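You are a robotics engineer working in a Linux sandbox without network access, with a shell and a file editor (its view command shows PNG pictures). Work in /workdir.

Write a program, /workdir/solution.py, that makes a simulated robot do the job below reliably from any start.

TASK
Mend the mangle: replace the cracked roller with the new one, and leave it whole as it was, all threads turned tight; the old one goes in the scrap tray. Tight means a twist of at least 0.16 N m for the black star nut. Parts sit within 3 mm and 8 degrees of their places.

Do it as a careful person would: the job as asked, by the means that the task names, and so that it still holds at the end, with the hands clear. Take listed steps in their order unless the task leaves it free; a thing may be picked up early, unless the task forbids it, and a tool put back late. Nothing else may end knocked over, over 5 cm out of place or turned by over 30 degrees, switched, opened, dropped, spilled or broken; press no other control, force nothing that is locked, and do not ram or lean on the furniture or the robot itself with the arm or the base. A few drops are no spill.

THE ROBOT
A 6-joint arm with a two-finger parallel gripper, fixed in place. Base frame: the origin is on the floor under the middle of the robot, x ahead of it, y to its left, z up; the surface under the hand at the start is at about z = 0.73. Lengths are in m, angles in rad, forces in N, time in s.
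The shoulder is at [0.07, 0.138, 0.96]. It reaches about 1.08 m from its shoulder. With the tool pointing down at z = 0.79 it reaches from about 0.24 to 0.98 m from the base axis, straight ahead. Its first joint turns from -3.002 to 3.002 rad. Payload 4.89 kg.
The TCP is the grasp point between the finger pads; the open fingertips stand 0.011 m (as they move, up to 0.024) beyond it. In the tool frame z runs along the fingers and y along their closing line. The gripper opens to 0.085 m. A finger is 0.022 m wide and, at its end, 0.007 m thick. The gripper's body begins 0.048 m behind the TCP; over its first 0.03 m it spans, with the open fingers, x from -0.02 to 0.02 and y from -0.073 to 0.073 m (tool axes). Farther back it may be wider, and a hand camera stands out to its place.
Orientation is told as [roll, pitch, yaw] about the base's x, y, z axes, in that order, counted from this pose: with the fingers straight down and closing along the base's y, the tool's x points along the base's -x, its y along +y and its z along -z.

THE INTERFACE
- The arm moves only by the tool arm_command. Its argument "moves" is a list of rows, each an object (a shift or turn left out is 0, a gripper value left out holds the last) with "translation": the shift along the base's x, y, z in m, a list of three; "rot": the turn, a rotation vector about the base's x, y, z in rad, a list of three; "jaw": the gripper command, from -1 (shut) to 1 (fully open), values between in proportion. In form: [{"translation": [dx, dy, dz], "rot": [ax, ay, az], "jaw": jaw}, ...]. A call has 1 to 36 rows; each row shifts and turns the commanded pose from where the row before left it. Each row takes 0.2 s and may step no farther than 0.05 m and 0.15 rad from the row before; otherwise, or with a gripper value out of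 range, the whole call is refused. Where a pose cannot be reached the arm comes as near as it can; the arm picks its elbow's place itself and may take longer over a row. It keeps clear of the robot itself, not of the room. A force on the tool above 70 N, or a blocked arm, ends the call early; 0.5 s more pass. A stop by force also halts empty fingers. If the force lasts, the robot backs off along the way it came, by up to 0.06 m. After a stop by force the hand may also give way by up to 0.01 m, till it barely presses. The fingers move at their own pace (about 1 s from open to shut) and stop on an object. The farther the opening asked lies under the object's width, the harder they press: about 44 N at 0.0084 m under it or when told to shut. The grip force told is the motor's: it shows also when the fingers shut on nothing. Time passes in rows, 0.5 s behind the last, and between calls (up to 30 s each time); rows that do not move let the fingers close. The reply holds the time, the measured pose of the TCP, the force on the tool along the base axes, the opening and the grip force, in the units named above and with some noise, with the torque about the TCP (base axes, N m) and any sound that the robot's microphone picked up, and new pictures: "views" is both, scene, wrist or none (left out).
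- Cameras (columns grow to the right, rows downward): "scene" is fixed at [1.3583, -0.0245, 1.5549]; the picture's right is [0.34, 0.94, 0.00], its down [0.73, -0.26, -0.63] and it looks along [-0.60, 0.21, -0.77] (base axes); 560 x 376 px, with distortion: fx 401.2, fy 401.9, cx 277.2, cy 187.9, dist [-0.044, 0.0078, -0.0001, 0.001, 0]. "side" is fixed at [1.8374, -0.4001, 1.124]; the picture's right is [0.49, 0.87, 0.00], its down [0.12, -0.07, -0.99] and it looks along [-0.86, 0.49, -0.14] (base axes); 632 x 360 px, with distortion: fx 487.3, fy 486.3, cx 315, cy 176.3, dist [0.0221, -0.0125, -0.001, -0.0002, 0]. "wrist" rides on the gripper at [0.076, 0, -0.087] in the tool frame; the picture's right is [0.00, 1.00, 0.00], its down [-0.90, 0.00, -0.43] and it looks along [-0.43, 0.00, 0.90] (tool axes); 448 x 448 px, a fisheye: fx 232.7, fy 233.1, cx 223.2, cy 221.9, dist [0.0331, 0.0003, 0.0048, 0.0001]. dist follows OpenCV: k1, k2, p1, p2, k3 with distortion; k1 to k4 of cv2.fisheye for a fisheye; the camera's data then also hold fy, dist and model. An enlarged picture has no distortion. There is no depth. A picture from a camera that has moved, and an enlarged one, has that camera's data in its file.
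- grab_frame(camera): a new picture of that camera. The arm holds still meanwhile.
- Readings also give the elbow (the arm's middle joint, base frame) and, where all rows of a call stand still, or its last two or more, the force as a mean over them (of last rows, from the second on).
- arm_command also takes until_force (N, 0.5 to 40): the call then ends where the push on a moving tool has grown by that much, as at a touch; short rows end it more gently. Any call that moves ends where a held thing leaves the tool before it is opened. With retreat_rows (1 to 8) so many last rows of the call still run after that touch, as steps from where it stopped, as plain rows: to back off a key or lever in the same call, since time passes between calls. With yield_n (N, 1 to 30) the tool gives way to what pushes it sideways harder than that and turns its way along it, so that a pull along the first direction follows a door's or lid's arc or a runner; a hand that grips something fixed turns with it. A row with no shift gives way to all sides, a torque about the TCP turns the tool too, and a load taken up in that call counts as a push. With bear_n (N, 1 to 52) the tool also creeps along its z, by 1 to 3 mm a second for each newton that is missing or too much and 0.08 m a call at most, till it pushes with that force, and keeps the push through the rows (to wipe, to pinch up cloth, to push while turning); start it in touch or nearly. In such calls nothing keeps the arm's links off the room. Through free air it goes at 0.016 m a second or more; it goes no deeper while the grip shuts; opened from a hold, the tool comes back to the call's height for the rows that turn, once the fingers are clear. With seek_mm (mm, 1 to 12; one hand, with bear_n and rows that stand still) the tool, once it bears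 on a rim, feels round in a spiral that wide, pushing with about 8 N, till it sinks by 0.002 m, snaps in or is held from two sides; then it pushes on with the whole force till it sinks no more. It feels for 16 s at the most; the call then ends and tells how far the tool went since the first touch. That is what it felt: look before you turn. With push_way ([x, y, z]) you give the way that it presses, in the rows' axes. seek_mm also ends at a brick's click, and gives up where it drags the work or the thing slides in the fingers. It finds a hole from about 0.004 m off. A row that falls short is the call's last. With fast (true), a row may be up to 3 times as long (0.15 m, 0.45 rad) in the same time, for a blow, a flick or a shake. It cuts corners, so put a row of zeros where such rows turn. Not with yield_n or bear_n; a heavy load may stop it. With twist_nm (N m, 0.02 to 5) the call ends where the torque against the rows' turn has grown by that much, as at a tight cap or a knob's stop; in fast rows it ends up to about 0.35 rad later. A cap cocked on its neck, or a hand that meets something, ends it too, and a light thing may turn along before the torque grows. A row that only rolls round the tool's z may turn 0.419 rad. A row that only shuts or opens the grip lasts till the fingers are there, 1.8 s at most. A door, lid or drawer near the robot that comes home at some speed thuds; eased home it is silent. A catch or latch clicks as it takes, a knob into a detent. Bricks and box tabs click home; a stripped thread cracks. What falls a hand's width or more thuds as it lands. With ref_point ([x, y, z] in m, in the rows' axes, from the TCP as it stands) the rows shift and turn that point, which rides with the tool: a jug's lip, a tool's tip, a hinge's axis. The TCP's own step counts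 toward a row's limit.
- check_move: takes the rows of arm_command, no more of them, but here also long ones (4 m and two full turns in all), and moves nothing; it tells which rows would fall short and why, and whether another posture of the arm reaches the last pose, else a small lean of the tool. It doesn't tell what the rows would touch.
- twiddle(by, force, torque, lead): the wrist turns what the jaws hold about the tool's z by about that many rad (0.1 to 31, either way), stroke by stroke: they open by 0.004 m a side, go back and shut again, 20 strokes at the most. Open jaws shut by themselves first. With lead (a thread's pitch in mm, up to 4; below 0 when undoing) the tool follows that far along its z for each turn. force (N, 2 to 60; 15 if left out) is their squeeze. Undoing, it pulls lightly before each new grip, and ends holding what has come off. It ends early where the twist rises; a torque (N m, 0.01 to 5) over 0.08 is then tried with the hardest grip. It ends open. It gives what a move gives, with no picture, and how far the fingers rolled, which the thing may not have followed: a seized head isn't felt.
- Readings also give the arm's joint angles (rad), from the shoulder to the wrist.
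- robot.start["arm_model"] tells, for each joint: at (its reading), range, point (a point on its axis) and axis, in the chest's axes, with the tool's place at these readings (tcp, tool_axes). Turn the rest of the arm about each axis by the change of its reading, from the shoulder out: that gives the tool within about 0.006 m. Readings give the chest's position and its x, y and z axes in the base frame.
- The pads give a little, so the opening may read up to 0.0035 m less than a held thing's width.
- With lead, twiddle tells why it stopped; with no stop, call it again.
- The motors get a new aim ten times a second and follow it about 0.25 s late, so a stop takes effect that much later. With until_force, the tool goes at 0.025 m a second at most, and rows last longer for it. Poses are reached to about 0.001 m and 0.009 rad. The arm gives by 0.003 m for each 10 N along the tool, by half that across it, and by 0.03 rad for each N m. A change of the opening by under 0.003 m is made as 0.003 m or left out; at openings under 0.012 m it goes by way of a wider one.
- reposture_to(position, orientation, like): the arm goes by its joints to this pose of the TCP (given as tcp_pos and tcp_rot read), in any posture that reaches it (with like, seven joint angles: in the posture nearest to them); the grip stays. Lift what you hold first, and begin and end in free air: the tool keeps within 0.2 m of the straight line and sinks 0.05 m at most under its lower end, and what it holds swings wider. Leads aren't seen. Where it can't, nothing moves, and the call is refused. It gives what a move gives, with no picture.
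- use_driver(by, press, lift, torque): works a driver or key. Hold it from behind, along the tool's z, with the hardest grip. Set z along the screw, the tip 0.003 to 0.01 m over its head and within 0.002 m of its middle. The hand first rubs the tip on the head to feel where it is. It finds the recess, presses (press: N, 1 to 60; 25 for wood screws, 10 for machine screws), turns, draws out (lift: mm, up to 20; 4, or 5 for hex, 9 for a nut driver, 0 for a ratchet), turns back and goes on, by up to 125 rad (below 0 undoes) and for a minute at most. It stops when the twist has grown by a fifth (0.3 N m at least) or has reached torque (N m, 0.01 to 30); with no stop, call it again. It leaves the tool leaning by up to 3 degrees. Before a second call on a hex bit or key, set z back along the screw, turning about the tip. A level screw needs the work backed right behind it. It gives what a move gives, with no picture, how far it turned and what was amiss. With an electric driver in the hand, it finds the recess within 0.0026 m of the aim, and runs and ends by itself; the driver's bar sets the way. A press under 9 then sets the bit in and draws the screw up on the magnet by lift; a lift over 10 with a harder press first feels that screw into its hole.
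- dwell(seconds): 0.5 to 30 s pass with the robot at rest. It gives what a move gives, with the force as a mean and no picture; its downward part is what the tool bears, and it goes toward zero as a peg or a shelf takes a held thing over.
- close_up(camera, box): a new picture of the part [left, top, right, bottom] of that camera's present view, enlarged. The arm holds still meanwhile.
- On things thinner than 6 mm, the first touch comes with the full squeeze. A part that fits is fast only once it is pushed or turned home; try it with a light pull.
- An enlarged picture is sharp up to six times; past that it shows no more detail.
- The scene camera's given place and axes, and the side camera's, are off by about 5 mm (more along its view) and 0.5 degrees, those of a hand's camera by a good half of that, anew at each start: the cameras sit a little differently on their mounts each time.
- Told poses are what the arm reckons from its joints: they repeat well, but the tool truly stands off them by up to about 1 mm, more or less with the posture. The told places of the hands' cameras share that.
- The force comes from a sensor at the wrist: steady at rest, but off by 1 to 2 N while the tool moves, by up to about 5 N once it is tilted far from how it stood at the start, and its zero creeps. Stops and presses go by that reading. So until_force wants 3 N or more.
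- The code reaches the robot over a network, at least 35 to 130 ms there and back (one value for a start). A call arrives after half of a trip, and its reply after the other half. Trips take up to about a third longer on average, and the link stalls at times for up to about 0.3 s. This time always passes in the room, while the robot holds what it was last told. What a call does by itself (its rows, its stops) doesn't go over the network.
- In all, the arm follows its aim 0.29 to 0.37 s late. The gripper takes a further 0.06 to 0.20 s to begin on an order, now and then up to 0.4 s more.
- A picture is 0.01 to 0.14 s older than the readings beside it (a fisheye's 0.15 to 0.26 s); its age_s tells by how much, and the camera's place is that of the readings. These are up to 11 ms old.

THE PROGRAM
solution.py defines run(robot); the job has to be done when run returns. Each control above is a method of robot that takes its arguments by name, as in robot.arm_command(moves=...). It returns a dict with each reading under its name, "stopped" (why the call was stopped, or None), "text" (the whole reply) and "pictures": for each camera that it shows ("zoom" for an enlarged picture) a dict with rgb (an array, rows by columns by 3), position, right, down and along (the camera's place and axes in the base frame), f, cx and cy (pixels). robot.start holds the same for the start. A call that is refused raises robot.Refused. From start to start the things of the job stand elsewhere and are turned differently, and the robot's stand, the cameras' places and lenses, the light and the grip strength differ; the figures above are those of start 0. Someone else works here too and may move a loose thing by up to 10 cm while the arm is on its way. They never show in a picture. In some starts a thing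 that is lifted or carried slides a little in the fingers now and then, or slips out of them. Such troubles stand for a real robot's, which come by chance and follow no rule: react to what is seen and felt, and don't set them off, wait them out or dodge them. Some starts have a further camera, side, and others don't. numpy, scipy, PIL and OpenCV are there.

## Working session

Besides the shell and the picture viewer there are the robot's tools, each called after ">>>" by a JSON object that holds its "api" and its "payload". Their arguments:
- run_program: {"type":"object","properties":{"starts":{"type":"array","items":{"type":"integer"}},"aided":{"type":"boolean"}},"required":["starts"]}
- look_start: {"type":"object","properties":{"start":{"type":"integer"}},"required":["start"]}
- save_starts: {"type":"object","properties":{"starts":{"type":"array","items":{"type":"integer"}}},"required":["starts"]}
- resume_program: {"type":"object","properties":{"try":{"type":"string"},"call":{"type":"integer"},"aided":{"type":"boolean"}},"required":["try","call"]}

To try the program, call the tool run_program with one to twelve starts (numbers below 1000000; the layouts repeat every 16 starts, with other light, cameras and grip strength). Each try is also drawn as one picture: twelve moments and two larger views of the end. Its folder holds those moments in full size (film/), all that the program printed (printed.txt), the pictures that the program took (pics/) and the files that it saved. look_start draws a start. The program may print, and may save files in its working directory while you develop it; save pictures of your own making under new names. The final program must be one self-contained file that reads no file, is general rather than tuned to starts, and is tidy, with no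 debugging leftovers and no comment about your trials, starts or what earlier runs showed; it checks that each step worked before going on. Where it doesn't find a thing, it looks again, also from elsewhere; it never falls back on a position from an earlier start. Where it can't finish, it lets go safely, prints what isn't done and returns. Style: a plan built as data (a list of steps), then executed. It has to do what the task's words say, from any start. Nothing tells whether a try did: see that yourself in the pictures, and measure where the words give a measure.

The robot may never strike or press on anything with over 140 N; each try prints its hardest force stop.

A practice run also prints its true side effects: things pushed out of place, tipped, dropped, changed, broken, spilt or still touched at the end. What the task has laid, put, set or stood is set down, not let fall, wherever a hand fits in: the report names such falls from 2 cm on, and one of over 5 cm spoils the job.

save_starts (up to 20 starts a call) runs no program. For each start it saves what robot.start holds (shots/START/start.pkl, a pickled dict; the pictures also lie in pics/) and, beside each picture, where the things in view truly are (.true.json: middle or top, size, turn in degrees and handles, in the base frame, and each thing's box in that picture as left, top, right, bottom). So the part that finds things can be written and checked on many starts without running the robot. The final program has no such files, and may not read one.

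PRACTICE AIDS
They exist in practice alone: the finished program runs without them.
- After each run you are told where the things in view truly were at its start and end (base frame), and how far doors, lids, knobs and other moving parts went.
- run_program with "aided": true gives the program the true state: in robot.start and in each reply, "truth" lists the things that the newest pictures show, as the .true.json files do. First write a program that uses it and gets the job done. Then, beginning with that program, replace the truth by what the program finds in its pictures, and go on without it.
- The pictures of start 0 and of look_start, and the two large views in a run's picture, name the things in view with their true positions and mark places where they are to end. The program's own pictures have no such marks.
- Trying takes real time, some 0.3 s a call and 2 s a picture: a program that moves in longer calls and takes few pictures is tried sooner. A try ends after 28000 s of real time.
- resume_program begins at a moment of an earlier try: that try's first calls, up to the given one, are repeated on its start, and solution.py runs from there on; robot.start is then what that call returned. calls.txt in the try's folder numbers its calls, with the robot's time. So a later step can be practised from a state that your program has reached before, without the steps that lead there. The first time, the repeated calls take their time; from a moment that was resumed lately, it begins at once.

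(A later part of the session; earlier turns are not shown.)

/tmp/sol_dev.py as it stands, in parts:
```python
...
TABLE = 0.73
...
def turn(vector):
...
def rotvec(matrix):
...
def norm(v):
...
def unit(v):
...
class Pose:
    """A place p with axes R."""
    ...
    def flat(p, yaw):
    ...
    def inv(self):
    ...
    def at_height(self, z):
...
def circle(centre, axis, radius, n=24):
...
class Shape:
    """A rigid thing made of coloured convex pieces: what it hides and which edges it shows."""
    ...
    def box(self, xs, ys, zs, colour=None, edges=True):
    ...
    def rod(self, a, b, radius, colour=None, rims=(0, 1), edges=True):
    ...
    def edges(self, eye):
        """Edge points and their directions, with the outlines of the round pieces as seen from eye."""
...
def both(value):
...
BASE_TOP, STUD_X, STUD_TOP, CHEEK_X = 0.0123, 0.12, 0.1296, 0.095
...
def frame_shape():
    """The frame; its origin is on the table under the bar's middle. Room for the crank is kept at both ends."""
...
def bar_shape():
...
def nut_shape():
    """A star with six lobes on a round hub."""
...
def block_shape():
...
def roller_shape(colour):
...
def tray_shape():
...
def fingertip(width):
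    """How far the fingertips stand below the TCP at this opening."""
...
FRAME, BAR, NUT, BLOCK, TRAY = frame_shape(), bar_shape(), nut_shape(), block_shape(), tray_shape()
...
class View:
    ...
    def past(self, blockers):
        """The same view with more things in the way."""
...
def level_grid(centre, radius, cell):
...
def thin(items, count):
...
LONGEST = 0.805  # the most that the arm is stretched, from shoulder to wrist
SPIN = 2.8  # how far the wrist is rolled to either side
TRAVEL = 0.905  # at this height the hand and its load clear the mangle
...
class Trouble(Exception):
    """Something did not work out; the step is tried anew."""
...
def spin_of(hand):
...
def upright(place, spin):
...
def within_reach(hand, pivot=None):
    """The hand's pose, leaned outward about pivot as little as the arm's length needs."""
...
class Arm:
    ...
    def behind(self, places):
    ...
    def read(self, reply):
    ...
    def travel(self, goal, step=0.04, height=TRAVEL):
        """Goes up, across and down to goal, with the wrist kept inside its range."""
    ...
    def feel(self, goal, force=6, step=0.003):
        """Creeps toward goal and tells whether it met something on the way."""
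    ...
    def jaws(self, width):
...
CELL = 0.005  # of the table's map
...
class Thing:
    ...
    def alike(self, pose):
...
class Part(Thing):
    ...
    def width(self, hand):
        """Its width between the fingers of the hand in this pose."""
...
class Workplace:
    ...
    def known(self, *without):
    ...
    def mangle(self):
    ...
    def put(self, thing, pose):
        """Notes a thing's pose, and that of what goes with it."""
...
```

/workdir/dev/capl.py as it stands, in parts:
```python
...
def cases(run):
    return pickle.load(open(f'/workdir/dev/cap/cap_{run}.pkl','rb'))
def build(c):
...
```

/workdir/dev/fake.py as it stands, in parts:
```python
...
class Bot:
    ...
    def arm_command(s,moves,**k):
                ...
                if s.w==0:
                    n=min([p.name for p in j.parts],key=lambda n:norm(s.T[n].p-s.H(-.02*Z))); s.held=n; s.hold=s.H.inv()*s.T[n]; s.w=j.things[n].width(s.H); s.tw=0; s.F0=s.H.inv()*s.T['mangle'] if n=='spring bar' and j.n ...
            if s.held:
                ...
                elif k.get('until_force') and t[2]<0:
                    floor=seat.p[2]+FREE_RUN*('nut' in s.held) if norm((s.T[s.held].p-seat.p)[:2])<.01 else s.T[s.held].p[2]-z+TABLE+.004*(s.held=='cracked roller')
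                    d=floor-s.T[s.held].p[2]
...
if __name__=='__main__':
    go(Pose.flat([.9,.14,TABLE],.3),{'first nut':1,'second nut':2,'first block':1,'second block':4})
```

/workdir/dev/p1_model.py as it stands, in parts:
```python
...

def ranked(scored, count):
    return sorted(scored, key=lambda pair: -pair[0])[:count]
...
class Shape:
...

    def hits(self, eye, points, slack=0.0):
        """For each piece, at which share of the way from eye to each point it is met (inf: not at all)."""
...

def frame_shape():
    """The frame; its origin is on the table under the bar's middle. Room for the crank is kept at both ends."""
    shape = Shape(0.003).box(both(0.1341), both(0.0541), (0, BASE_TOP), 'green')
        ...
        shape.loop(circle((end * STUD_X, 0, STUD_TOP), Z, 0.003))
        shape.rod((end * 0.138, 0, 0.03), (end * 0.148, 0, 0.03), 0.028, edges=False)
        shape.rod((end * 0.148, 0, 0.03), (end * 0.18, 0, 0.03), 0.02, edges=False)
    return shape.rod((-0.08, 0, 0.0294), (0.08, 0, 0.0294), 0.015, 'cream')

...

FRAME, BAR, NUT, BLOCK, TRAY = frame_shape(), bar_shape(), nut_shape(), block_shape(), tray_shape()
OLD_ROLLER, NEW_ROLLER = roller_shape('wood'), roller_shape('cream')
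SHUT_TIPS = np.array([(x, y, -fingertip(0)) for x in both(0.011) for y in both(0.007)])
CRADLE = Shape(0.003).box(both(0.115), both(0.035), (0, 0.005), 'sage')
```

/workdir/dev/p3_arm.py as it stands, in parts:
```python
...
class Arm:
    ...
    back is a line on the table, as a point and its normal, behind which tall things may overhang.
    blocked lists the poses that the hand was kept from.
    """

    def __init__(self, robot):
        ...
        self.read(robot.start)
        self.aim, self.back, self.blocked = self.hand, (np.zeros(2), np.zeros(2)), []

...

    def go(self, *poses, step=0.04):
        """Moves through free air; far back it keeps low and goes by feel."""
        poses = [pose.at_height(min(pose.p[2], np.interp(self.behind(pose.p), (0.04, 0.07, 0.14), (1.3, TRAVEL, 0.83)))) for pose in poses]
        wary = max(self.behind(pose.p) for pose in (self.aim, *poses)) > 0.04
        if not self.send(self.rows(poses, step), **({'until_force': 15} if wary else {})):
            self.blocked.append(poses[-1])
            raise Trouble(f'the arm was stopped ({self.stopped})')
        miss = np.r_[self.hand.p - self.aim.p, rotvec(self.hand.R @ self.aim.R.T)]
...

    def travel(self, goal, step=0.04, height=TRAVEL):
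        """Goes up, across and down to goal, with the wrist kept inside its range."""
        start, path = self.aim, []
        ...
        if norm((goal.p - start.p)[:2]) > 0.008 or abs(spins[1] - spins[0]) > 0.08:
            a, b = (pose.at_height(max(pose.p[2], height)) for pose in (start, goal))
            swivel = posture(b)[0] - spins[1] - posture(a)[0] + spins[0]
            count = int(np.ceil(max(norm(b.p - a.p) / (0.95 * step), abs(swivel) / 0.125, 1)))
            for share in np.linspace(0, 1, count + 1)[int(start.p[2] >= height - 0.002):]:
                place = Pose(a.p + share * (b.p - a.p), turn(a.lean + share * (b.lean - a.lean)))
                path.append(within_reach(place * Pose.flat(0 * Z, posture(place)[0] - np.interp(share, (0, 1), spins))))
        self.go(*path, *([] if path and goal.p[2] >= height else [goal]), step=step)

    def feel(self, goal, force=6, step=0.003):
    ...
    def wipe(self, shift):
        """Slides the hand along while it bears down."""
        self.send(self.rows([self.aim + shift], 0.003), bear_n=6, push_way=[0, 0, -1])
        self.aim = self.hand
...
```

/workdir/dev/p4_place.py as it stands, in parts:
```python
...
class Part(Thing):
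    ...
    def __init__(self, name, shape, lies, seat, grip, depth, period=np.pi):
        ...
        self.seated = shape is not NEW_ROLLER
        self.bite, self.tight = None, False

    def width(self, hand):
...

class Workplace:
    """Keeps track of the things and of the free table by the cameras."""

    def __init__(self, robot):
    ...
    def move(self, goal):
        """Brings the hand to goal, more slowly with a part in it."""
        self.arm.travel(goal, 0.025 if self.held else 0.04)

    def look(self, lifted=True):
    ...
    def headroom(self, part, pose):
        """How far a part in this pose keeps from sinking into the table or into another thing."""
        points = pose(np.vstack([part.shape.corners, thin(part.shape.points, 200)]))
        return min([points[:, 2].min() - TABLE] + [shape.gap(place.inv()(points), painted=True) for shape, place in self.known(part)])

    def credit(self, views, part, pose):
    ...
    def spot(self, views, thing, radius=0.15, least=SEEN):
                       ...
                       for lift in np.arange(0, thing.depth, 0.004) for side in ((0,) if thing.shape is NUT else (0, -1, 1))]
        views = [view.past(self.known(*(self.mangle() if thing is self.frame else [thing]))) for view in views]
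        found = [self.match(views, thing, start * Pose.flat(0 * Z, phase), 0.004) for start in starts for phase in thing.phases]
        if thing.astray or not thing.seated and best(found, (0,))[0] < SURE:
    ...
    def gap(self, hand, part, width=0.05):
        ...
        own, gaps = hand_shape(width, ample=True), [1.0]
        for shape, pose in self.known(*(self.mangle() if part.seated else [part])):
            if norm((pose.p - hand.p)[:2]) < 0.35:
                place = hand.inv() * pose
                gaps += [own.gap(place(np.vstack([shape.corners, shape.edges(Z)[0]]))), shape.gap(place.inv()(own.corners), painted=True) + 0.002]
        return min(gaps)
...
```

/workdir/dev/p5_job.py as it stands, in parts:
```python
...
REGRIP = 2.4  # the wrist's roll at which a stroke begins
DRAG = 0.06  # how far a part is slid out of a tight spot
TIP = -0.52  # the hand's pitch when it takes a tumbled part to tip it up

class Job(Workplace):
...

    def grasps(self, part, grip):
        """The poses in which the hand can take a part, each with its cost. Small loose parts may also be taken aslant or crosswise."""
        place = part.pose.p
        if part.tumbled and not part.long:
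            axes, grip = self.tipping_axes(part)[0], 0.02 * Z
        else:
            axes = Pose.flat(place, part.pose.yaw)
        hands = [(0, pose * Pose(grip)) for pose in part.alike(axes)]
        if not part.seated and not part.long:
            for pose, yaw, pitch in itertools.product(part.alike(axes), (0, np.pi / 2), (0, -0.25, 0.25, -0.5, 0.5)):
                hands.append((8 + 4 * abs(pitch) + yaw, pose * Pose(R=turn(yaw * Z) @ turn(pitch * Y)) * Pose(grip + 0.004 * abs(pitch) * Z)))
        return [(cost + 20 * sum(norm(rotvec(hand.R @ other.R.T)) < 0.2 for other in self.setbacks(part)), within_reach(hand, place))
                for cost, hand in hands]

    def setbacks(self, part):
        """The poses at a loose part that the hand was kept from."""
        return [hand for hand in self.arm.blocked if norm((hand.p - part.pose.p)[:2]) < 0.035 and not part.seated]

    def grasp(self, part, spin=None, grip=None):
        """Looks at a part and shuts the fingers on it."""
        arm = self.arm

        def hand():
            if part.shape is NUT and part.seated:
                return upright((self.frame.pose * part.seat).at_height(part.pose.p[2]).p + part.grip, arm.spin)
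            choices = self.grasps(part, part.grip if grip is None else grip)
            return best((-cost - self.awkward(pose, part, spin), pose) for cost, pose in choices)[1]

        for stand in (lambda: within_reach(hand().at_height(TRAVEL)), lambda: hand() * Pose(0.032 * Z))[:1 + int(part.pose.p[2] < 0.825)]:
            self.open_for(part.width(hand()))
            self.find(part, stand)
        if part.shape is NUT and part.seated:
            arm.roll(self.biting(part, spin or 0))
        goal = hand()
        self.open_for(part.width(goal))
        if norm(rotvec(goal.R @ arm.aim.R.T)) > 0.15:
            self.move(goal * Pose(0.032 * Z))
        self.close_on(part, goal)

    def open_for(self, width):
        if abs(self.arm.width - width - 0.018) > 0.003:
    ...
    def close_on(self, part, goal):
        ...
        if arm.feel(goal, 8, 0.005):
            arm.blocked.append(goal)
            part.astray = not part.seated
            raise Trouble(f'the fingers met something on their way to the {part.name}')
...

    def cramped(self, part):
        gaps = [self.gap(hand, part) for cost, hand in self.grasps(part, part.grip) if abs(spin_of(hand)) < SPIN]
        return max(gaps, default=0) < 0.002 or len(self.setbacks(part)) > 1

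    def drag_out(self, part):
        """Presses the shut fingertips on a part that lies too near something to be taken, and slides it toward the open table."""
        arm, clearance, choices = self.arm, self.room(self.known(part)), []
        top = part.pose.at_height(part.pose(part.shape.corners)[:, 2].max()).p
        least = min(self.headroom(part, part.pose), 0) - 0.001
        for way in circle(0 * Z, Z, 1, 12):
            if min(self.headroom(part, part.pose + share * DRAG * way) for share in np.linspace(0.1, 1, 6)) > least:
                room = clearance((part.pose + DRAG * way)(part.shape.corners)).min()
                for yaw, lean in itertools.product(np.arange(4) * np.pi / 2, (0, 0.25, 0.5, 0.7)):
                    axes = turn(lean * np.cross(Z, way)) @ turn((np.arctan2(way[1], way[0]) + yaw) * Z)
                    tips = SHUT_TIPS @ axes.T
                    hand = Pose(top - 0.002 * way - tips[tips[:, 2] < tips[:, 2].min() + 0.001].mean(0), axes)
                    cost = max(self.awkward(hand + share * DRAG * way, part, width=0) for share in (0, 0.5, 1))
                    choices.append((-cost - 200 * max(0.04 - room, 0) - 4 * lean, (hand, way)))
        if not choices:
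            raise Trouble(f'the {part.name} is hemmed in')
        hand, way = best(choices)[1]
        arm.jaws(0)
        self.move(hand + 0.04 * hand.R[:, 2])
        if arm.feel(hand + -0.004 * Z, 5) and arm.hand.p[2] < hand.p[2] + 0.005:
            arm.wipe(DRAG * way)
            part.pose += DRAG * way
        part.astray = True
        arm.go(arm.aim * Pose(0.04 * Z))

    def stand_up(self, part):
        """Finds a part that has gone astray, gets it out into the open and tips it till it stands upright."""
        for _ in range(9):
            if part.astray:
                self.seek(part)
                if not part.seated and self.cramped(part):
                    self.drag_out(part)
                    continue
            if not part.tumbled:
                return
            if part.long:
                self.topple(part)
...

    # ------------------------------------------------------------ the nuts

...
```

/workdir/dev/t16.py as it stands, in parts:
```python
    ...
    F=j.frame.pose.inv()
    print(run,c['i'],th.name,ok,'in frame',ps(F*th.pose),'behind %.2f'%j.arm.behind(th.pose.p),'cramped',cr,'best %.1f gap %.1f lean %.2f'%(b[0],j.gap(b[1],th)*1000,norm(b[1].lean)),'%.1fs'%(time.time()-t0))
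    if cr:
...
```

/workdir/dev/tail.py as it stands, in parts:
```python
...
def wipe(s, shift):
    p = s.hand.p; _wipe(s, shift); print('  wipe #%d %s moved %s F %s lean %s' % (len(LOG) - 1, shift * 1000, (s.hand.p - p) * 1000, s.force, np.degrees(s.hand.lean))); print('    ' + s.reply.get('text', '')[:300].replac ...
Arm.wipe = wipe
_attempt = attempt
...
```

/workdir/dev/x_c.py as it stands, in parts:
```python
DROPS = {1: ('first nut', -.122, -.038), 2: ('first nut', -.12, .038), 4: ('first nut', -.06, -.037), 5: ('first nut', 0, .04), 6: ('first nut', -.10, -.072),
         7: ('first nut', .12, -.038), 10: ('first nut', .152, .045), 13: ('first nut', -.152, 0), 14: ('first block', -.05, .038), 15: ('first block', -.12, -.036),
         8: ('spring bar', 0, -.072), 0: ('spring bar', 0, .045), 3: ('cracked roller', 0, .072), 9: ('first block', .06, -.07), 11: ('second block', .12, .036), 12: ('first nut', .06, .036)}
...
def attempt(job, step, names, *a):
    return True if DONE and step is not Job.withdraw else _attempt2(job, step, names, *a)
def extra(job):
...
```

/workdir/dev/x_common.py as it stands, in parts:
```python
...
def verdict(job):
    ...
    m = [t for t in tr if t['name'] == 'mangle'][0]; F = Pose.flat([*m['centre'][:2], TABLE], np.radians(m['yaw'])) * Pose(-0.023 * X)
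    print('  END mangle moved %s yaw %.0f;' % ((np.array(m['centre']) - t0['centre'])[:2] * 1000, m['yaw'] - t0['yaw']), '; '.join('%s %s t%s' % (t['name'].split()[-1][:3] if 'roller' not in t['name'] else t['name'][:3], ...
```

View /workdir/runs/021_start77/film.png

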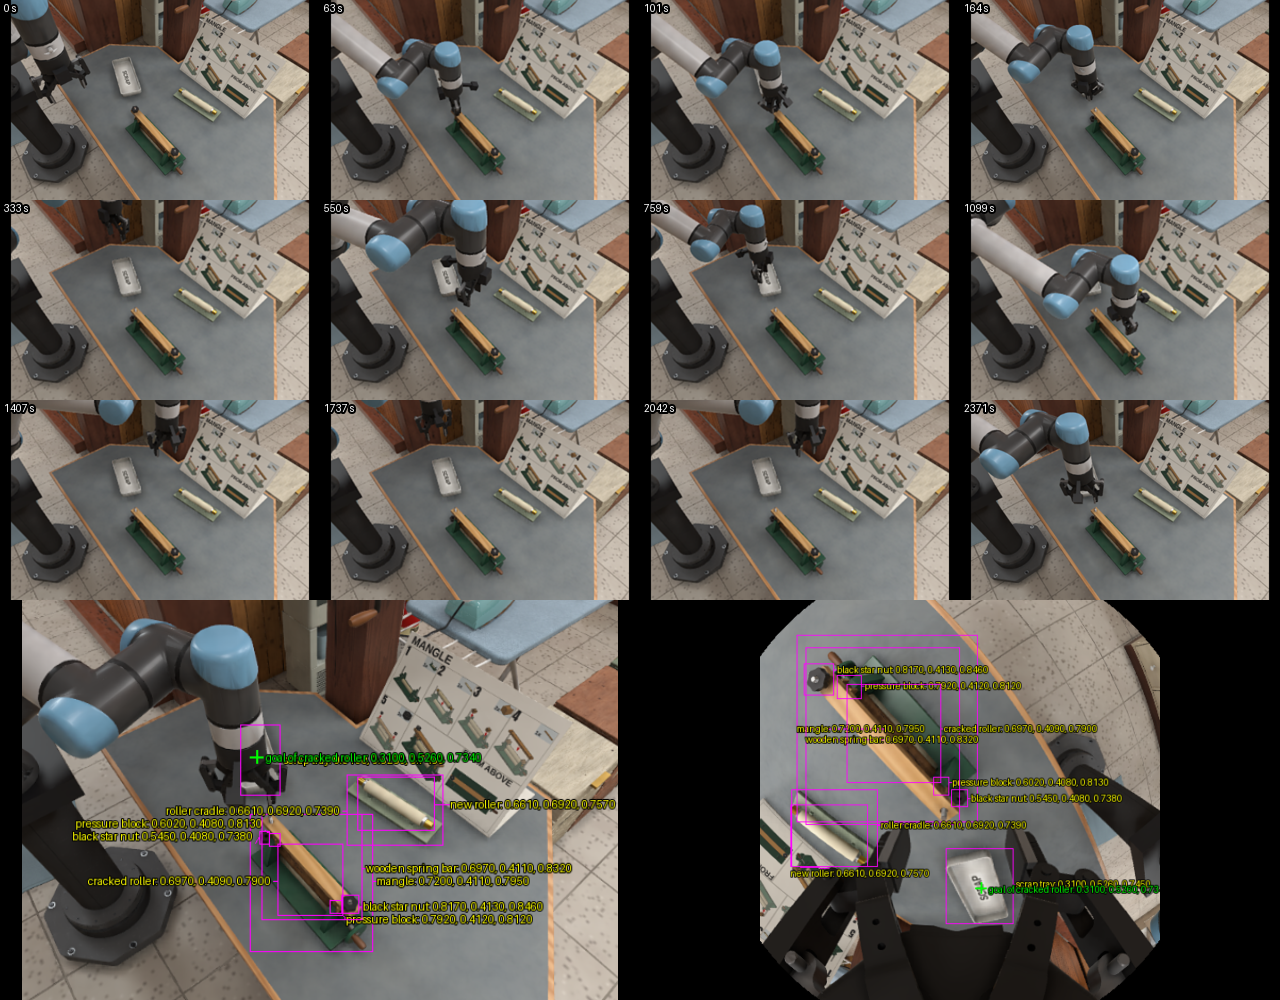

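```bash
cd /workdir && mkdir -p dev/v21 && cp dev/p?_*.py dev/v21/ && cd dev && cat ed.py && cat > /tmp/edit.py <<'EOF'
import sys; sys.path.insert(0,'/workdir/dev')
from ed import sub
sub('1','''def ranked(scored, count):''','''def cheapest(choices, extra):
    """Of (cost, item) pairs, the item that costs the least with extra(item) on top."""
    least, chosen = np.inf, None
    for cost, item in sorted(choices, key=lambda pair: pair[0]):
        if cost < least and (total := cost + extra(item)) < least:
            least, chosen = total, item
    return chosen


def ranked(scored, count):''')
sub('1','''    def hits(self, eye, points, slack=0.0):''','''    @functools.cached_property
    def skeleton(self):
        return np.vstack([self.corners, self.edges(Z)[0]])

    def hits(self, eye, points, slack=0.0):''')
sub('1','''def frame_shape():
    """The frame; its origin is on the table under the bar's middle. Room for the crank is kept at both ends."""''','''def frame_shape(cranks):
    """The frame; its origin is on the table under the bar's middle. With cranks, room for the crank is kept at both ends."""''')
sub('1','''        shape.rod((end * 0.138, 0, 0.03), (end * 0.148, 0, 0.03), 0.028, edges=False)
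        shape.rod((end * 0.148, 0, 0.03), (end * 0.18, 0, 0.03), 0.02, edges=False)
''','''        if cranks:
            shape.rod((end * 0.138, 0, 0.03), (end * 0.148, 0, 0.03), 0.028, edges=False)
            shape.rod((end * 0.148, 0, 0.03), (end * 0.18, 0, 0.03), 0.02, edges=False)
''')
sub('1','''FRAME, BAR, NUT, BLOCK, TRAY = frame_shape(), bar_shape(), nut_shape(), block_shape(), tray_shape()
OLD_ROLLER, NEW_ROLLER = roller_shape('wood'), roller_shape('cream')
SHUT_TIPS = np.array([(x, y, -fingertip(0)) for x in both(0.011) for y in both(0.007)])
CRADLE = Shape(0.003).box(both(0.115), both(0.035), (0, 0.005), 'sage')
''','''FRAME, BARE_FRAME = frame_shape(cranks=True), frame_shape(cranks=False)
BAR, NUT, BLOCK, TRAY = bar_shape(), nut_shape(), block_shape(), tray_shape()
OLD_ROLLER, NEW_ROLLER = roller_shape('wood'), roller_shape('cream')
CRADLE = Shape(0.003).box(both(0.115), both(0.035), (0, 0.005), 'sage')
SHUT_TIPS = np.array([(x, y, -fingertip(0)) for x in both(0.011) for y in both(0.007)])
''')
# arm
sub('3','''    blocked lists the poses that the hand was kept from.
''','')
sub('3','''self.aim, self.back, self.blocked = self.hand, (np.zeros(2), np.zeros(2)), []''','''self.aim, self.back = self.hand, (np.zeros(2), np.zeros(2))''')
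sub('3','''    def go(self, *poses, step=0.04):
        """Moves through free air; far back it keeps low and goes by feel."""''','''    def go(self, *poses, step=0.04, wary=False):
        """Moves through free air; wary: by feel. Far back it always does so, and keeps low."""''')
sub('3','''        wary = max(self.behind(pose.p) for pose in (self.aim, *poses)) > 0.04
''','''        wary = wary or max(self.behind(pose.p) for pose in (self.aim, *poses)) > 0.04
''')
sub('3','''            self.blocked.append(poses[-1])
''','')
sub('3','''    def travel(self, goal, step=0.04, height=TRAVEL):
        """Goes up, across and down to goal, with the wrist kept inside its range."""''','''    def travel(self, goal, step, wary=False):
        """Goes up, across and down to goal, with the wrist kept inside its range; wary: down by feel."""''')
sub('3','''max(pose.p[2], height)) for pose in (start, goal))''','''max(pose.p[2], TRAVEL)) for pose in (start, goal))''')
sub('3','''int(start.p[2] >= height - 0.002)''','''int(start.p[2] >= TRAVEL - 0.002)''')
sub('3','''        self.go(*path, *([] if path and goal.p[2] >= height else [goal]), step=step)
''','''        if path and (wary or goal.p[2] >= TRAVEL):
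            self.go(*path, step=step)
            path = []
            if goal.p[2] >= TRAVEL:
                return
        self.go(*path, goal, step=step, wary=wary)
''')
sub('3','''bear_n=6, push_way=[0, 0, -1])''','''bear_n=6, push_way=[0, 0, -1], until_force=16)''')
# place
sub('4','''        self.bite, self.tight = None, False
''','''        self.bite, self.tight, self.failures = None, False, []
''')
sub('4','''

class Workplace:''','''
    def setbacks(self, hand=None):
        """How often the hand has failed at it where it now lies; given a pose, in about that one."""
        return sum(norm(place - self.pose.p) < 0.008 and (hand is None or norm(rotvec(hand.R @ other.R.T)) < 0.2) for place, other in self.failures)


class Workplace:''')
sub('4','''        """Brings the hand to goal, more slowly with a part in it."""
        self.arm.travel(goal, 0.025 if self.held else 0.04)
''','''        """Brings the hand to goal, more slowly with a part in it, and by feel where there is little room."""
        self.arm.travel(goal, 0.025 if self.held else 0.04, self.gap(goal, self.held, round(self.arm.width, 2)) < 0.007)
''')
sub('4','''        views = [view.past(self.known(*(self.mangle() if thing is self.frame else [thing]))) for view in views]
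''','''        others = self.known(*(self.mangle() if thing is self.frame else [thing]))
        views = [view.past((BARE_FRAME if shape is FRAME else shape, pose) for shape, pose in others) for view in views]
''')
sub('4','''(self.mangle() if part.seated else [part])):''','''(self.mangle() if part and part.seated else [part])):''')
sub('4','''own.gap(place(np.vstack([shape.corners, shape.edges(Z)[0]])))''','''own.gap(place(shape.skeleton))''')
sub('4','''pose(np.vstack([part.shape.corners, thin(part.shape.points, 200)]))''','''pose(thin(part.shape.skeleton, 300))''')
# job
sub('5','''DRAG = 0.06  # how far a part is slid out of a tight spot
''','')
s=open('/workdir/dev/p5_job.py').read()
a=s.index('    def grasps(self, part, grip):'); b=s.index('    def open_for(self, width):')
s=s[:a]+'''    def grasps(self, part, grip):
        """The poses in which the hand can take a part, with their costs. Loose parts allow some off centre; small ones, aslant or crosswise."""
        place = part.pose.p
        if part.tumbled and not part.long:
            axes, grip = self.tipping_axes(part)[0], 0.02 * Z
        else:
            axes = Pose.flat(place, part.pose.yaw)
        ways = [(0, Pose(grip))]
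        if not part.seated:
            ways += [(12, Pose(grip + off * X)) for off in both(0.03 if part.long else 0.006)]
        if not part.seated and not part.long:
            ways += [(8 + 4 * abs(pitch), Pose(R=turn(pitch * Y)) * Pose(grip + 0.004 * abs(pitch) * Z)) for pitch in (-0.25, 0.25, -0.5, 0.5)]
            ways += [(max(cost, 8) + 1.5, Pose.flat(0 * Z, np.pi / 2) * way) for cost, way in ways]
        return [(cost, within_reach(pose * way, place)) for pose in part.alike(axes) for cost, way in ways]

    def grasp(self, part, spin=None, grip=None):
        """Looks at a part and shuts the fingers on it."""
        arm, threaded = self.arm, part.shape is NUT and part.seated

        def hand():
            if threaded:
                return upright((self.frame.pose * part.seat).at_height(part.pose.p[2]).p + part.grip, arm.spin)
            choices = self.grasps(part, part.grip if grip is None else grip)
            return cheapest(choices, lambda pose: self.awkward(pose, part, spin) + 20 * part.setbacks(pose))

        try:
            for stand in (lambda: within_reach(hand().at_height(TRAVEL)), lambda: hand() * Pose(0.032 * Z))[:1 + int(part.pose.p[2] < 0.825)]:
                self.open_for(part.width(hand()))
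                self.find(part, stand)
            if threaded:
                arm.roll(self.biting(part, spin or 0))
            goal = hand()
            self.open_for(part.width(goal))
            if norm(rotvec(goal.R @ arm.aim.R.T)) > 0.15:
                self.move(goal * Pose(0.032 * Z))
            self.close_on(part, goal)
        except Trouble:
            part.astray = not part.seated
            part.failures.append((part.pose.p, hand()))
            raise

'''+s[b:]
a=s.index('    def cramped(self, part):'); b=s.index('    # ------------------------------------------------------------ the nuts')
s=s[:a]+'''    def cramped(self, part):
        return all(abs(spin_of(hand)) > SPIN or self.gap(hand, part) < 0.003 for _, hand in self.grasps(part, part.grip))

    def ways_out(self, part):
        """The shifts by which a part can be slid along without meeting anything; each costs by the room that is lacking at its end."""
        least = min(self.headroom(part, part.pose), 0) - 0.001
        hands, edge = [hand for cost, hand in self.grasps(part, part.grip) if part.long or not cost], self.room([])
        for way, length in itertools.product(circle(0 * Z, Z, 1, 12) @ self.frame.pose.R.T, (0.02, 0.035, 0.06)):
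            shift = unit(way * [1, 1, 0]) * length
            if all(self.headroom(part, part.pose + share * shift) > least for share in np.linspace(0.1, 1, 6)):
                gap, margin = max(self.gap(hand + shift, part) for hand in hands), edge((part.pose + shift)(part.shape.corners)).min()
                yield 1000 * max(0.015 - gap, 0) + 200 * max(0.04 - margin, 0) - 30 * length, shift

    @staticmethod
    def rakes(part, way):
        """The poses, with their costs, in which the shut fingertips reach behind a part, or bear on its top, to slide it this way."""
        points = part.pose(part.shape.skeleton)
        top = part.pose.at_height(points[:, 2].max()).p
        rear = ((points - top) @ way)[np.abs((points - top) @ np.cross(Z, way)) < 0.012].min()
        for yaw, lean in itertools.product(np.arange(4) * np.pi / 2, (0, 0.25, 0.5, 0.7)):
            axes = turn(lean * np.cross(Z, way)) @ turn((np.arctan2(way[1], way[0]) + yaw) * Z)
            tips = SHUT_TIPS @ axes.T
            front = tips[np.argsort(tips @ way)[2:]].mean(0)
            yield 4 * lean, Pose(top + (rear - 0.003) * way - front, axes) * Pose(-0.003 * Z)
            yield 4 * lean + 8, Pose(top - 0.002 * way - (front if lean else tips.mean(0)), axes)

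    def drag_out(self, part):
        """Slides a part that lies too near something to be taken toward the open table."""
        arm = self.arm

        def hindrance(choice):
            hand, shift = choice
            return max(self.awkward(hand + share * shift, part, width=0) for share in (0, 0.5, 1)) + 20 * part.setbacks(hand)

        choices = [(cost + more, (hand, shift)) for cost, shift in self.ways_out(part) for more, hand in self.rakes(part, unit(shift))]
        if not choices:
            raise Trouble(f'the {part.name} is hemmed in')
        hand, shift = cheapest(choices, hindrance)
        part.astray = True
        part.failures.append((part.pose.p, hand))
        arm.jaws(0)
        self.move(hand * Pose(0.04 * Z))
        arm.feel(hand * Pose(-0.009 * Z), 5)
        if arm.hand.p[2] < hand.p[2] + 0.006:
            arm.wipe(shift + 0.003 * unit(shift))
            part.pose += shift / 2
        arm.go(arm.aim * Pose(0.04 * Z), wary=True)

    def stand_up(self, part):
        """Finds a part that has gone astray, gets it out into the open and tips it till it stands upright.

        Where sliding it or taking it has failed twice, the other is tried.
        """
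        for _ in range(9):
            if part.astray:
                self.seek(part)
                if not part.seated and self.cramped(part) != (part.setbacks() % 3 == 2):
                    self.drag_out(part)
                    continue
            if not part.tumbled:
                return
            if part.long:
                self.topple(part)
            elif axes := self.make_room(part):
                self.tip(part, axes)
        raise Trouble(f'the {part.name} will not stand upright')

'''+s[b:]
open('/workdir/dev/p5_job.py','w').write(s)
sub('5','''            arm.blocked.append(goal)
''','')
EOF
python3 /tmp/edit.py; grep -n "blocked\|DRAG\|travel(" p?_*.py x_c.py tail.py capl.py fake.py
```

```text
def sub(f,a,b,n=1):
    f='/workdir/dev/'+{'1':'p1_model.py','2':'p2_vision.py','3':'p3_arm.py','4':'p4_place.py','5':'p5_job.py'}.get(f,f)
    s=open(f).read(); assert s.count(a)==n,(f,a,s.count(a)); open(f,'w').write(s.replace(a,b))
p3_arm.py:108:    def travel(self, goal, step, wary=False):
p4_place.py:102:        self.arm.travel(goal, 0.025 if self.held else 0.04, self.gap(goal, self.held, round(self.arm.width, 2)) < 0.007)
x_c.py:16:        s.arm.travel(h, 0.025); s.arm.jaws(s.span + 0.012); s.arm.send([dict(translation=[0, 0, 0])] * 3); s.arm.rise(); s.arm.jaws(0)
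```

```bash
cd /workdir/dev && cat > t17.py <<'EOF'
from fake import *
import builtins as B_; print=B_.print
def case(name,x,y,way,yaw=0,z=0,off=(),F=Pose.flat([.72,.1,TABLE],-.9)):
    b=Bot(F); j=Job(b); j.put(j.frame,F); j.put(j.new,Pose.flat([.85,.42,.757],0.3)); j.tray.pose=Pose.flat([.45,.46,TABLE],.3); j.grid=level_grid(F.p,.7,CELL); j.table=(abs(j.grid[...,0]-.75)<.4)&(abs(j.grid[...,1]-.1)<.42); j.arm.back=(np.array([.6,.45]),np.array([0,1.]))
    for n,px,py in off: t=j.things[n]; t.seated=False; t.pose=F*Pose([px,py,0])*t.lies[0]
    th=j.things[name]; th.seated=False; th.pose=F*Pose.flat([x,y,z],yaw)*th.lies[way]; I=F.inv()
    t0=time.time(); cr=j.cramped(th); h=cheapest(j.grasps(th,th.grip),lambda h:j.awkward(h,th))
    print(name,x,y,way,'cramped',cr,'grasp',ps(I*h),'gap %.1f'%(1000*j.gap(h,th)),'%.1fs'%(time.time()-t0))
    if cr:
        for k in range(2):
            def mv(goal): print('     drag tips',(I*goal)([0,0,-.064])*1000,'yaw %.0f'%np.degrees((I*goal).yaw),'lean',np.degrees((I*goal).lean),'gap %.1f'%(1000*j.gap(goal*Pose(-.04*Z),th,0)),end=' ')
            p=th.pose; j.move=mv; j.arm.jaws=lambda w:None; j.arm.feel=lambda *a:True; j.arm.hand=Pose(); j.arm.go=lambda *a,**k:None; j.arm.wipe=lambda s:print('wipe',I.R@s*1000,end=' ')
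            t0=time.time(); j.drag_out(th); th.pose=p; print('%.1fs'%(time.time()-t0))
N=[('first nut',-.025,.122),('second nut',-.029,-.12)]; NB=N+[('spring bar',.02,.2)]
case('first nut',-.122,-.037,0,z=BASE_TOP); case('first nut',-.06,-.037,0,z=BASE_TOP); case('first nut',0,.04,0,z=BASE_TOP)
case('first nut',-.1,-.067,0,z=.001); case('first nut',.119,-.066,0); case('first nut',0,.07,0); case('first nut',-.152,0,0); case('first nut',.155,.045,0)
case('spring bar',0,.069,0,off=N); case('spring bar',0,.082,0,off=N); case('spring bar',0,.08,1,off=N); case('spring bar',0,.092,0,off=N);case('spring bar',0.03,.1,0,.25,off=N[1:])
case('first block',-.119,-.045,0,z=BASE_TOP,off=NB); case('first block',-.02,.035,4,z=BASE_TOP,off=NB); case('first block',.06,-.071,0,off=NB); case('cracked roller',0,-.07,0,off=NB)
EOF
time python3 t17.py
```

```text
first nut -0.122 -0.037 0 cramped True grasp [-124.5  -41.3   39.7] y60.0 l[12.4 -7.2] gap -5.0 0.7s
     drag tips [-122.   -26.6   35.4] yaw 90 lean [40.1 -0.   0. ] gap 5.0 wipe [ -0. -63.   0.] 2.0s
     drag tips [-122.   -29.6   32.8] yaw -0 lean [40.1 -0.   0. ] gap 3.0 wipe [ -0. -63.   0.] 2.1s
first nut -0.06 -0.037 0 cramped True grasp [-60.  -41.9  39.7] y90.0 l[14.3 -0. ] gap -4.0 0.6s
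     drag tips [-60.  -29.6  32.8] yaw -0 lean [40.1 -0.   0. ] gap 7.2 wipe [ -0. -63.   0.] 1.2s
     drag tips [-60.  -26.6  35.4] yaw 90 lean [40.1 -0.   0. ] gap 6.5 wipe [ -0. -63.   0.] 1.6s
first nut 0 0.04 0 cramped True grasp [ 0.  50.1 38.7] y90.0 l[-28.6   0. ] gap 2.7 0.7s
     drag tips [ 0.  28.3 33.6] yaw 90 lean [-28.6   0.    0. ] gap 5.9 wipe [-0. 63.  0.] 1.8s
     drag tips [-0.  13.3 33.1] yaw 90 lean [-40.1   0.    0. ] gap -2.0 wipe [-0. 63.  0.] 1.9s
first nut -0.1 -0.067 0 cramped True grasp [-100.  -67.   28.] y60.0 l[0. 0.] gap -6.9 0.5s
     drag tips [-100.   -59.6   21.5] yaw -0 lean [40.1 -0.   0. ] gap 9.1 wipe [ -0. -63.   0.] 2.7s
     drag tips [-79.3 -55.   15.8] yaw 120 lean [  7.2 -12.4   0. ] gap -0.4 wipe [-54.6 -31.5   0. ] 2.9s
first nut 0.119 -0.066 0 cramped True grasp [119. -66.  27.] y60.0 l[0. 0.] gap -7.8 0.5s
     drag tips [119.  -42.   16.7] yaw -0 lean [28.6 -0.   0. ] gap -0.2 wipe [ -0. -63.   0.] 2.9s
     drag tips [119.  -38.5  18.6] yaw 90 lean [28.6 -0.   0. ] gap 1.0 wipe [ -0. -63.   0.] 3.1s
first nut 0 0.07 0 cramped False grasp [-0. 70. 27.] y-60.0 l[0. 0.] gap -4.6 0.4s
first nut -0.152 0 0 cramped True grasp [-162.1    0.    26.4] y0.0 l[  0.  -28.6] gap -1.9 0.7s
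     drag tips [-123.1   -0.    18.6] yaw -0 lean [ -0.  -28.6   0. ] gap -9.2 wipe [-63.   0.   0.] 2.7s
     drag tips [-123.8   -0.    20.8] yaw -0 lean [ -0.  -40.1   0. ] gap -8.7 wipe [-63.   0.   0.] 2.8s
first nut 0.155 0.045 0 cramped True grasp [159.9  45.   27.4] y-0.0 l[-0.  14.3] gap -7.2 0.5s
     drag tips [129.6  45.   16.7] yaw 90 lean [ 0.  28.6 -0. ] gap 0.2 wipe [63.  0.  0.] 2.6s
     drag tips [129.6  45.   16.7] yaw -90 lean [ 0.  28.6 -0. ] gap 0.2 wipe [63.  0.  0.] 2.7s
spring bar 0 0.069 0 cramped True grasp [-12.  69.  26.] y0.0 l[0. 0.] gap -10.4 0.1s
     drag tips [-0.  44.5 10.8] yaw -0 lean [-14.3   0.    0. ] gap -2.0 wipe [-0. 23.  0.] 3.8s
     drag tips [ 0.  40.9 14.6] yaw 90 lean [-28.6   0.    0. ] gap -0.9 wipe [-0. 23.  0.] 3.8s
spring bar 0 0.082 0 cramped True grasp [-12.  82.  26.] y0.0 l[0. 0.] gap -5.6 0.0s
     drag tips [145.1  82.    9. ] yaw -90 lean [0. 0. 0.] gap 15.4 wipe [-63.   0.   0.] 1.6s
     drag tips [145.6  82.   10.8] yaw -90 lean [ -0.  -14.3   0. ] gap 8.2 wipe [-63.   0.   0.] 1.9s
spring bar 0 0.08 1 cramped True grasp [12. 80. 34.] y180.0 l[0. 0.] gap -0.8 0.0s
     drag tips [ 0. 64. 25.] yaw -0 lean [0. 0. 0.] gap 11.2 wipe [-0. 63.  0.] 1.3s
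     drag tips [-13.8  56.1  27.8] yaw 60 lean [-12.4   7.2   0. ] gap 10.6 wipe [31.5 54.6  0. ] 1.3s
spring bar 0 0.092 0 cramped True grasp [12. 92. 26.] y180.0 l[0. 0.] gap 1.9 0.0s
     drag tips [-145.1   92.     9. ] yaw -90 lean [0. 0. 0.] gap 23.0 wipe [63.  0.  0.] 1.0s
     drag tips [-149.1   92.     9. ] yaw 0 lean [0. 0. 0.] gap 11.7 wipe [63.  0.  0.] 1.3s
spring bar 0.03 0.1 0 cramped False grasp [18.4 97.  26. ] y14.3 l[0. 0.] gap 4.2 0.0s
first block -0.119 -0.045 0 cramped True grasp [-119.   -58.7   50.3] y90.0 l[28.6 -0. ] gap 1.0 0.2s
     drag tips [-119.   -18.7   40.1] yaw -0 lean [40.1 -0.   0. ] gap -0.7 wipe [ -0. -63.   0.] 1.2s
     drag tips [-119.   -33.3   43.2] yaw 90 lean [28.6 -0.   0. ] gap 6.0 wipe [ -0. -63.   0.] 1.3s
first block -0.02 0.035 4 cramped False grasp [-20.   35.   48.3] y90.0 l[0. 0.] gap 0.1 0.0s
first block 0.06 -0.071 0 cramped False grasp [ 60.  -77.8  39.6] y90.0 l[14.3 -0. ] gap 9.9 0.1s
cracked roller 0 -0.07 0 cramped True grasp [  0.  -70.   28.5] y0.0 l[0. 0.] gap -4.0 0.0s
     drag tips [-16.7 -41.2  26.8] yaw 30 lean [0. 0. 0.] gap 7.9 wipe [ 31.5 -54.6   0. ] 0.5s
     drag tips [  0.  -45.2  26.8] yaw -0 lean [0. 0. 0.] gap 13.0 wipe [ -0. -63.   0.] 0.6s
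real	0m58.063s
user	0m57.396s
sys	0m0.086s
```

```bash
cd /workdir/dev && cat > /tmp/edit.py <<'EOF'
import sys; sys.path.insert(0,'/workdir/dev')
from ed import sub
sub('4','''                + 1000 * max(0.008 - self.gap(hand, part, width), 0) + 1000 * max(stretch - LONGEST, 0)
''','''                + np.interp(self.gap(hand, part, width), (-0.02, 0, ROOM, 0.008), (90, 25, 6, 0)) + 1000 * max(stretch - LONGEST, 0)
''')
sub('4','''HIGH = 1.06  # the hand's height for an overview
''','''HIGH = 1.06  # the hand's height for an overview
ROOM = 0.002  # the least gap that the hand needs to other things
''')
sub('5','self.gap(hand, part) < 0.003 for','self.gap(hand, part) < ROOM for')
sub('5','''front, axes) * Pose(-0.003 * Z)
            yield 4 * lean + 8,''','''front, axes)
            yield 4 * lean + 15,''')
sub('5','''        arm.feel(hand * Pose(-0.009 * Z), 5)
        if arm.hand.p[2] < hand.p[2] + 0.006:''','''        arm.feel(hand * Pose(-0.012 * Z), 5)
        if arm.hand.p[2] < hand.p[2] + 0.006:''')
EOF
python3 /tmp/edit.py
python3 - <<'EOF'
s=open('t17.py').read()
s=s.replace("        for k in range(2):\n","        for k in range(5 if th.long else 1):\n            if not j.cramped(th): print('     free at',ps(I*th.pose)); break\n")
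s=s.replace("j.drag_out(th); th.pose=p;","j.drag_out(th); th.pose=th.pose+(th.pose.p-p.p);")
open('t17.py','w').write(s)
EOF
time python3 t17.py
```

```text
first nut -0.122 -0.037 0 cramped True grasp [-122.   -41.9   39.7] y90.0 l[14.3 -0. ] gap -2.7 0.7s
     drag tips [-122.   -26.6   35.4] yaw 90 lean [40.1 -0.   0. ] gap 5.0 wipe [ -0. -63.   0.] 2.6s
first nut -0.06 -0.037 0 cramped True grasp [-60.  -41.9  39.7] y90.0 l[14.3 -0. ] gap -4.0 0.5s
     drag tips [-60.  -29.6  32.8] yaw -0 lean [40.1 -0.   0. ] gap 7.2 wipe [ -0. -63.   0.] 1.7s
first nut 0 0.04 0 cramped False grasp [ 0.  50.1 38.7] y90.0 l[-28.6   0. ] gap 2.7 0.4s
first nut -0.1 -0.067 0 cramped True grasp [-100.   -77.1   27.4] y90.0 l[28.6 -0. ] gap 1.8 0.5s
     drag tips [-79.9 -55.4  18.7] yaw 120 lean [  7.2 -12.4   0. ] gap 1.9 wipe [-54.6 -31.5   0. ] 1.9s
first nut 0.119 -0.066 0 cramped True grasp [124.  -74.7  26.4] y-60.0 l[24.8 14.3] gap 0.4 0.5s
     drag tips [119.  -40.   21.3] yaw 90 lean [28.6 -0.   0. ] gap 3.7 wipe [ -0. -63.   0.] 2.0s
first nut 0 0.07 0 cramped False grasp [ 0.  80.1 26.4] y90.0 l[-28.6   0. ] gap 3.5 0.4s
first nut -0.152 0 0 cramped True grasp [-162.1    0.    26.4] y0.0 l[  0.  -28.6] gap -1.9 0.7s
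     drag tips [-124.5   -0.    21.3] yaw -0 lean [ -0.  -28.6   0. ] gap -8.7 wipe [-63.   0.   0.] 8.8s
first nut 0.155 0.045 0 cramped True grasp [155.   55.1  26.4] y90.0 l[-28.6   0. ] gap -4.6 0.5s
     drag tips [166.6  24.9  20.5] yaw -150 lean [-34.7 -20.1   0. ] gap 2.1 wipe [-31.5  54.6   0. ] 1.9s
spring bar 0 0.069 0 cramped True grasp [-12.  69.  26.] y0.0 l[0. 0.] gap -10.4 0.0s
     drag tips [145.1  69.   12. ] yaw -90 lean [0. 0. 0.] gap 2.4 wipe [-63.   0.   0.] 3.4s
     drag tips [-205.1   69.    12. ] yaw 90 lean [0. 0. 0.] gap 23.8 wipe [38.  0.  0.] 2.3s
     drag tips [-174.1   69.    12. ] yaw 0 lean [0. 0. 0.] gap 10.0 wipe [23.  0.  0.] 2.3s
     drag tips [-149.9   69.    13.7] yaw -90 lean [ 0.  14.3 -0. ] gap 3.4 wipe [63.  0.  0.] 3.2s
     drag tips [204.1  69.   12. ] yaw -0 lean [0. 0. 0.] gap 18.0 wipe [-38.   0.   0.] 1.9s
spring bar 0 0.082 0 cramped True grasp [12. 82. 26.] y180.0 l[0. 0.] gap -3.2 0.1s
     drag tips [145.1  82.   12. ] yaw -90 lean [0. 0. 0.] gap 15.4 wipe [-63.   0.   0.] 1.5s
     drag tips [-209.1   82.    12. ] yaw 0 lean [0. 0. 0.] gap 28.7 wipe [63.  0.  0.] 1.0s
     drag tips [144.9  82.   13.7] yaw -90 lean [ -0.  -14.3   0. ] gap 8.2 wipe [-63.   0.   0.] 1.7s
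     drag tips [-205.1   82.    12. ] yaw 90 lean [0. 0. 0.] gap 33.0 wipe [38.  0.  0.] 1.2s
     drag tips [-174.1   82.    12. ] yaw 0 lean [0. 0. 0.] gap 20.7 wipe [23.  0.  0.] 1.2s
spring bar 0 0.08 1 cramped True grasp [12. 80. 34.] y180.0 l[0. 0.] gap -0.8 0.0s
     drag tips [ 0. 64. 28.] yaw -0 lean [0. 0. 0.] gap 13.6 wipe [-0. 63.  0.] 1.0s
     free at [  0. 140.  14.] y-0.0 lUP[ 0. 10.  0.]
spring bar 0 0.092 0 cramped True grasp [12. 92. 26.] y180.0 l[0. 0.] gap 1.9 0.0s
     drag tips [-149.1   92.    12. ] yaw 0 lean [0. 0. 0.] gap 11.7 wipe [63.  0.  0.] 0.8s
     drag tips [-89.1  92.   12. ] yaw 0 lean [0. 0. 0.] gap 6.9 wipe [63.  0.  0.] 0.5s
     free at [120.  92.   6.] y0.0 l[0. 0.]
spring bar 0.03 0.1 0 cramped False grasp [18.4 97.  26. ] y14.3 l[0. 0.] gap 4.2 0.0s
first block -0.119 -0.045 0 cramped True grasp [-119.   -58.7   50.3] y90.0 l[28.6 -0. ] gap 1.0 0.2s
     drag tips [-119.   -20.6   42.4] yaw -0 lean [40.1 -0.   0. ] gap 1.2 wipe [ -0. -63.   0.] 1.1s
first block -0.02 0.035 4 cramped False grasp [-20.   45.5  47.6] y90.0 l[-28.6  -0. ] gap 7.9 0.1s
first block 0.06 -0.071 0 cramped False grasp [ 60.  -77.8  39.6] y90.0 l[14.3 -0. ] gap 9.9 0.1s
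cracked roller 0 -0.07 0 cramped True grasp [  0.  -70.   28.5] y0.0 l[0. 0.] gap -4.0 0.0s
     drag tips [-16.7 -41.2  29.8] yaw 30 lean [0. 0. 0.] gap 7.9 wipe [ 31.5 -54.6   0. ] 0.5s
     free at [  30. -122.   15.] y0.0 l[0. 0.]
real	0m49.746s
user	0m49.523s
sys	0m0.059s
```

```bash
cd /workdir/dev && cat > /tmp/edit.py <<'EOF'
import sys; sys.path.insert(0,'/workdir/dev')
from ed import sub
sub('4','''        """How far a part in this pose keeps from sinking into the table or into another thing."""
        points = pose(thin(part.shape.skeleton, 300))
        return min([points[:, 2].min() - TABLE] + [shape.gap(place.inv()(points), painted=True) for shape, place in self.known(part)])
''','''        """How far a part in this pose keeps from sinking into the table or into another thing; small loose ones give way to a long one."""
        points = pose(thin(part.shape.skeleton, 300))
        firm = self.known(part, *(other for other in self.parts if part.long and not other.long and not other.seated))
        return min([points[:, 2].min() - TABLE] + [shape.gap(place.inv()(points), painted=True) for shape, place in firm])
''')
sub('x_c.py',"_attempt2(job, step, names, *a)","_attempt2(job, step, names, 3)")
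sub('x_c.py',"s.arm.travel(h, 0.025)","s.arm.travel(h, 0.025)")
sub('x_c.py',"""1: ('first nut', -.122, -.038)""","""1: ('first nut', -.1, .07)""")
sub('x_c.py',"""5: ('first nut', 0, .04)""","""5: ('second block', .11, .037)""")
sub('x_c.py',"""7: ('first nut', .12, -.038)""","""7: ('cracked roller', 0, .072)""")
sub('x_c.py',"""10: ('first nut', .152, .045)""","""10: ('first nut', .152, .01)""")
sub('tail.py',"""; print('    ' + s.reply.get('text', '')[:300].replace('\\n', ' | '))""","")
EOF
python3 /tmp/edit.py; python3 t17.py | grep -A4 "^spring" | head -24; cd ..; dev/build.sh dev "dev/x_common.py dev/x_c.py"; (python3 dev/replay.py 017_start30 4 2>&1 | tail -2; python3 dev/replay.py 019_start42 90 2>&1 | tail -3; python3 dev/fake.py 2>&1 | tail -10)
```

```text
spring bar 0 0.069 0 cramped True grasp [-12.  69.  26.] y0.0 l[0. 0.] gap -10.4 0.0s
     drag tips [-0.  41.3 14.7] yaw 90 lean [-14.3   0.    0. ] gap 0.5 wipe [-0. 63.  0.] 3.9s
     free at [  0. 129.   6.] y0.0 l[0. 0.]
spring bar 0 0.082 0 cramped True grasp [12. 82. 26.] y180.0 l[0. 0.] gap -3.2 0.0s
     drag tips [-0.  58.9 15.4] yaw -0 lean [-28.6   0.    0. ] gap 3.5 wipe [-0. 38.  0.] 2.5s
     free at [  0. 117.   6.] y0.0 l[0. 0.]
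spring bar 0 0.08 1 cramped True grasp [12. 80. 34.] y180.0 l[0. 0.] gap -0.8 0.0s
     drag tips [ 0. 64. 28.] yaw -0 lean [0. 0. 0.] gap 13.6 wipe [-0. 63.  0.] 0.9s
     free at [  0. 140.  14.] y-0.0 lUP[ 0. 10.  0.]
spring bar 0 0.092 0 cramped True grasp [12. 92. 26.] y180.0 l[0. 0.] gap 1.9 0.0s
     drag tips [ 0.  65.3 17.3] yaw 90 lean [-28.6   0.    0. ] gap 8.3 wipe [-0. 23.  0.] 3.0s
     free at [ -0. 112.   6.] y0.0 l[0. 0.]
spring bar 0.03 0.1 0 cramped False grasp [18.4 97.  26. ] y14.3 l[0. 0.] gap 4.2 0.0s
first block -0.119 -0.045 0 cramped True grasp [-119.   -58.7   50.3] y90.0 l[28.6 -0. ] gap 1.0 0.2s
     drag tips [-119.   -20.6   42.4] yaw -0 lean [40.1 -0.   0. ] gap 1.2 wipe [ -0. -63.   0.] 1.1s
first block -0.02 0.035 4 cramped False grasp [-20.   45.5  47.6] y90.0 l[-28.6  -0. ] gap 7.9 0.1s
first block 0.06 -0.071 0 cramped False grasp [ 60.  -77.8  39.6] y90.0 l[14.3 -0. ] gap 9.9 0.1s
1802 solution.py
  [call 3, t 6, real 3]
  [end call 4, t 10, real 3]
      #84 roll q6 -2.801 p [ 495.  -501.8  867.2] F [-0.7 -2.7  0.2] Mz -0.03 w 29.3
      #89 roll q6 -2.805 p [ 495.1 -501.5  868.5] F [-1.1 -2.6  0.1] Mz -0.03 w 29.3
  [end call 90, t 200, real 20]
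The mangle is mended.
  [end call 803, t 803, real 8]
lowest hand point 0.7251581146341498
spring bar [  0.   0. 102.] y-0.0 l[-0.  0.]
cracked roller [-364.9  343.2   20.8] y-0.0 l[-0.  0.]
new roller [ 0.  0. 60.] y-0.0 l[-0.  0.]
first block [-95.    0.   82.6] y-0.0 l[-0. -0.]
second block [95.  -0.  82.6] y-0.0 l[ 0. -0.]
first nut [-120.     0.   116.5] y57.0 l[-0. -0.]
second nut [120.   -0.  116.5] y-57.2 l[ 0. -0.]
```

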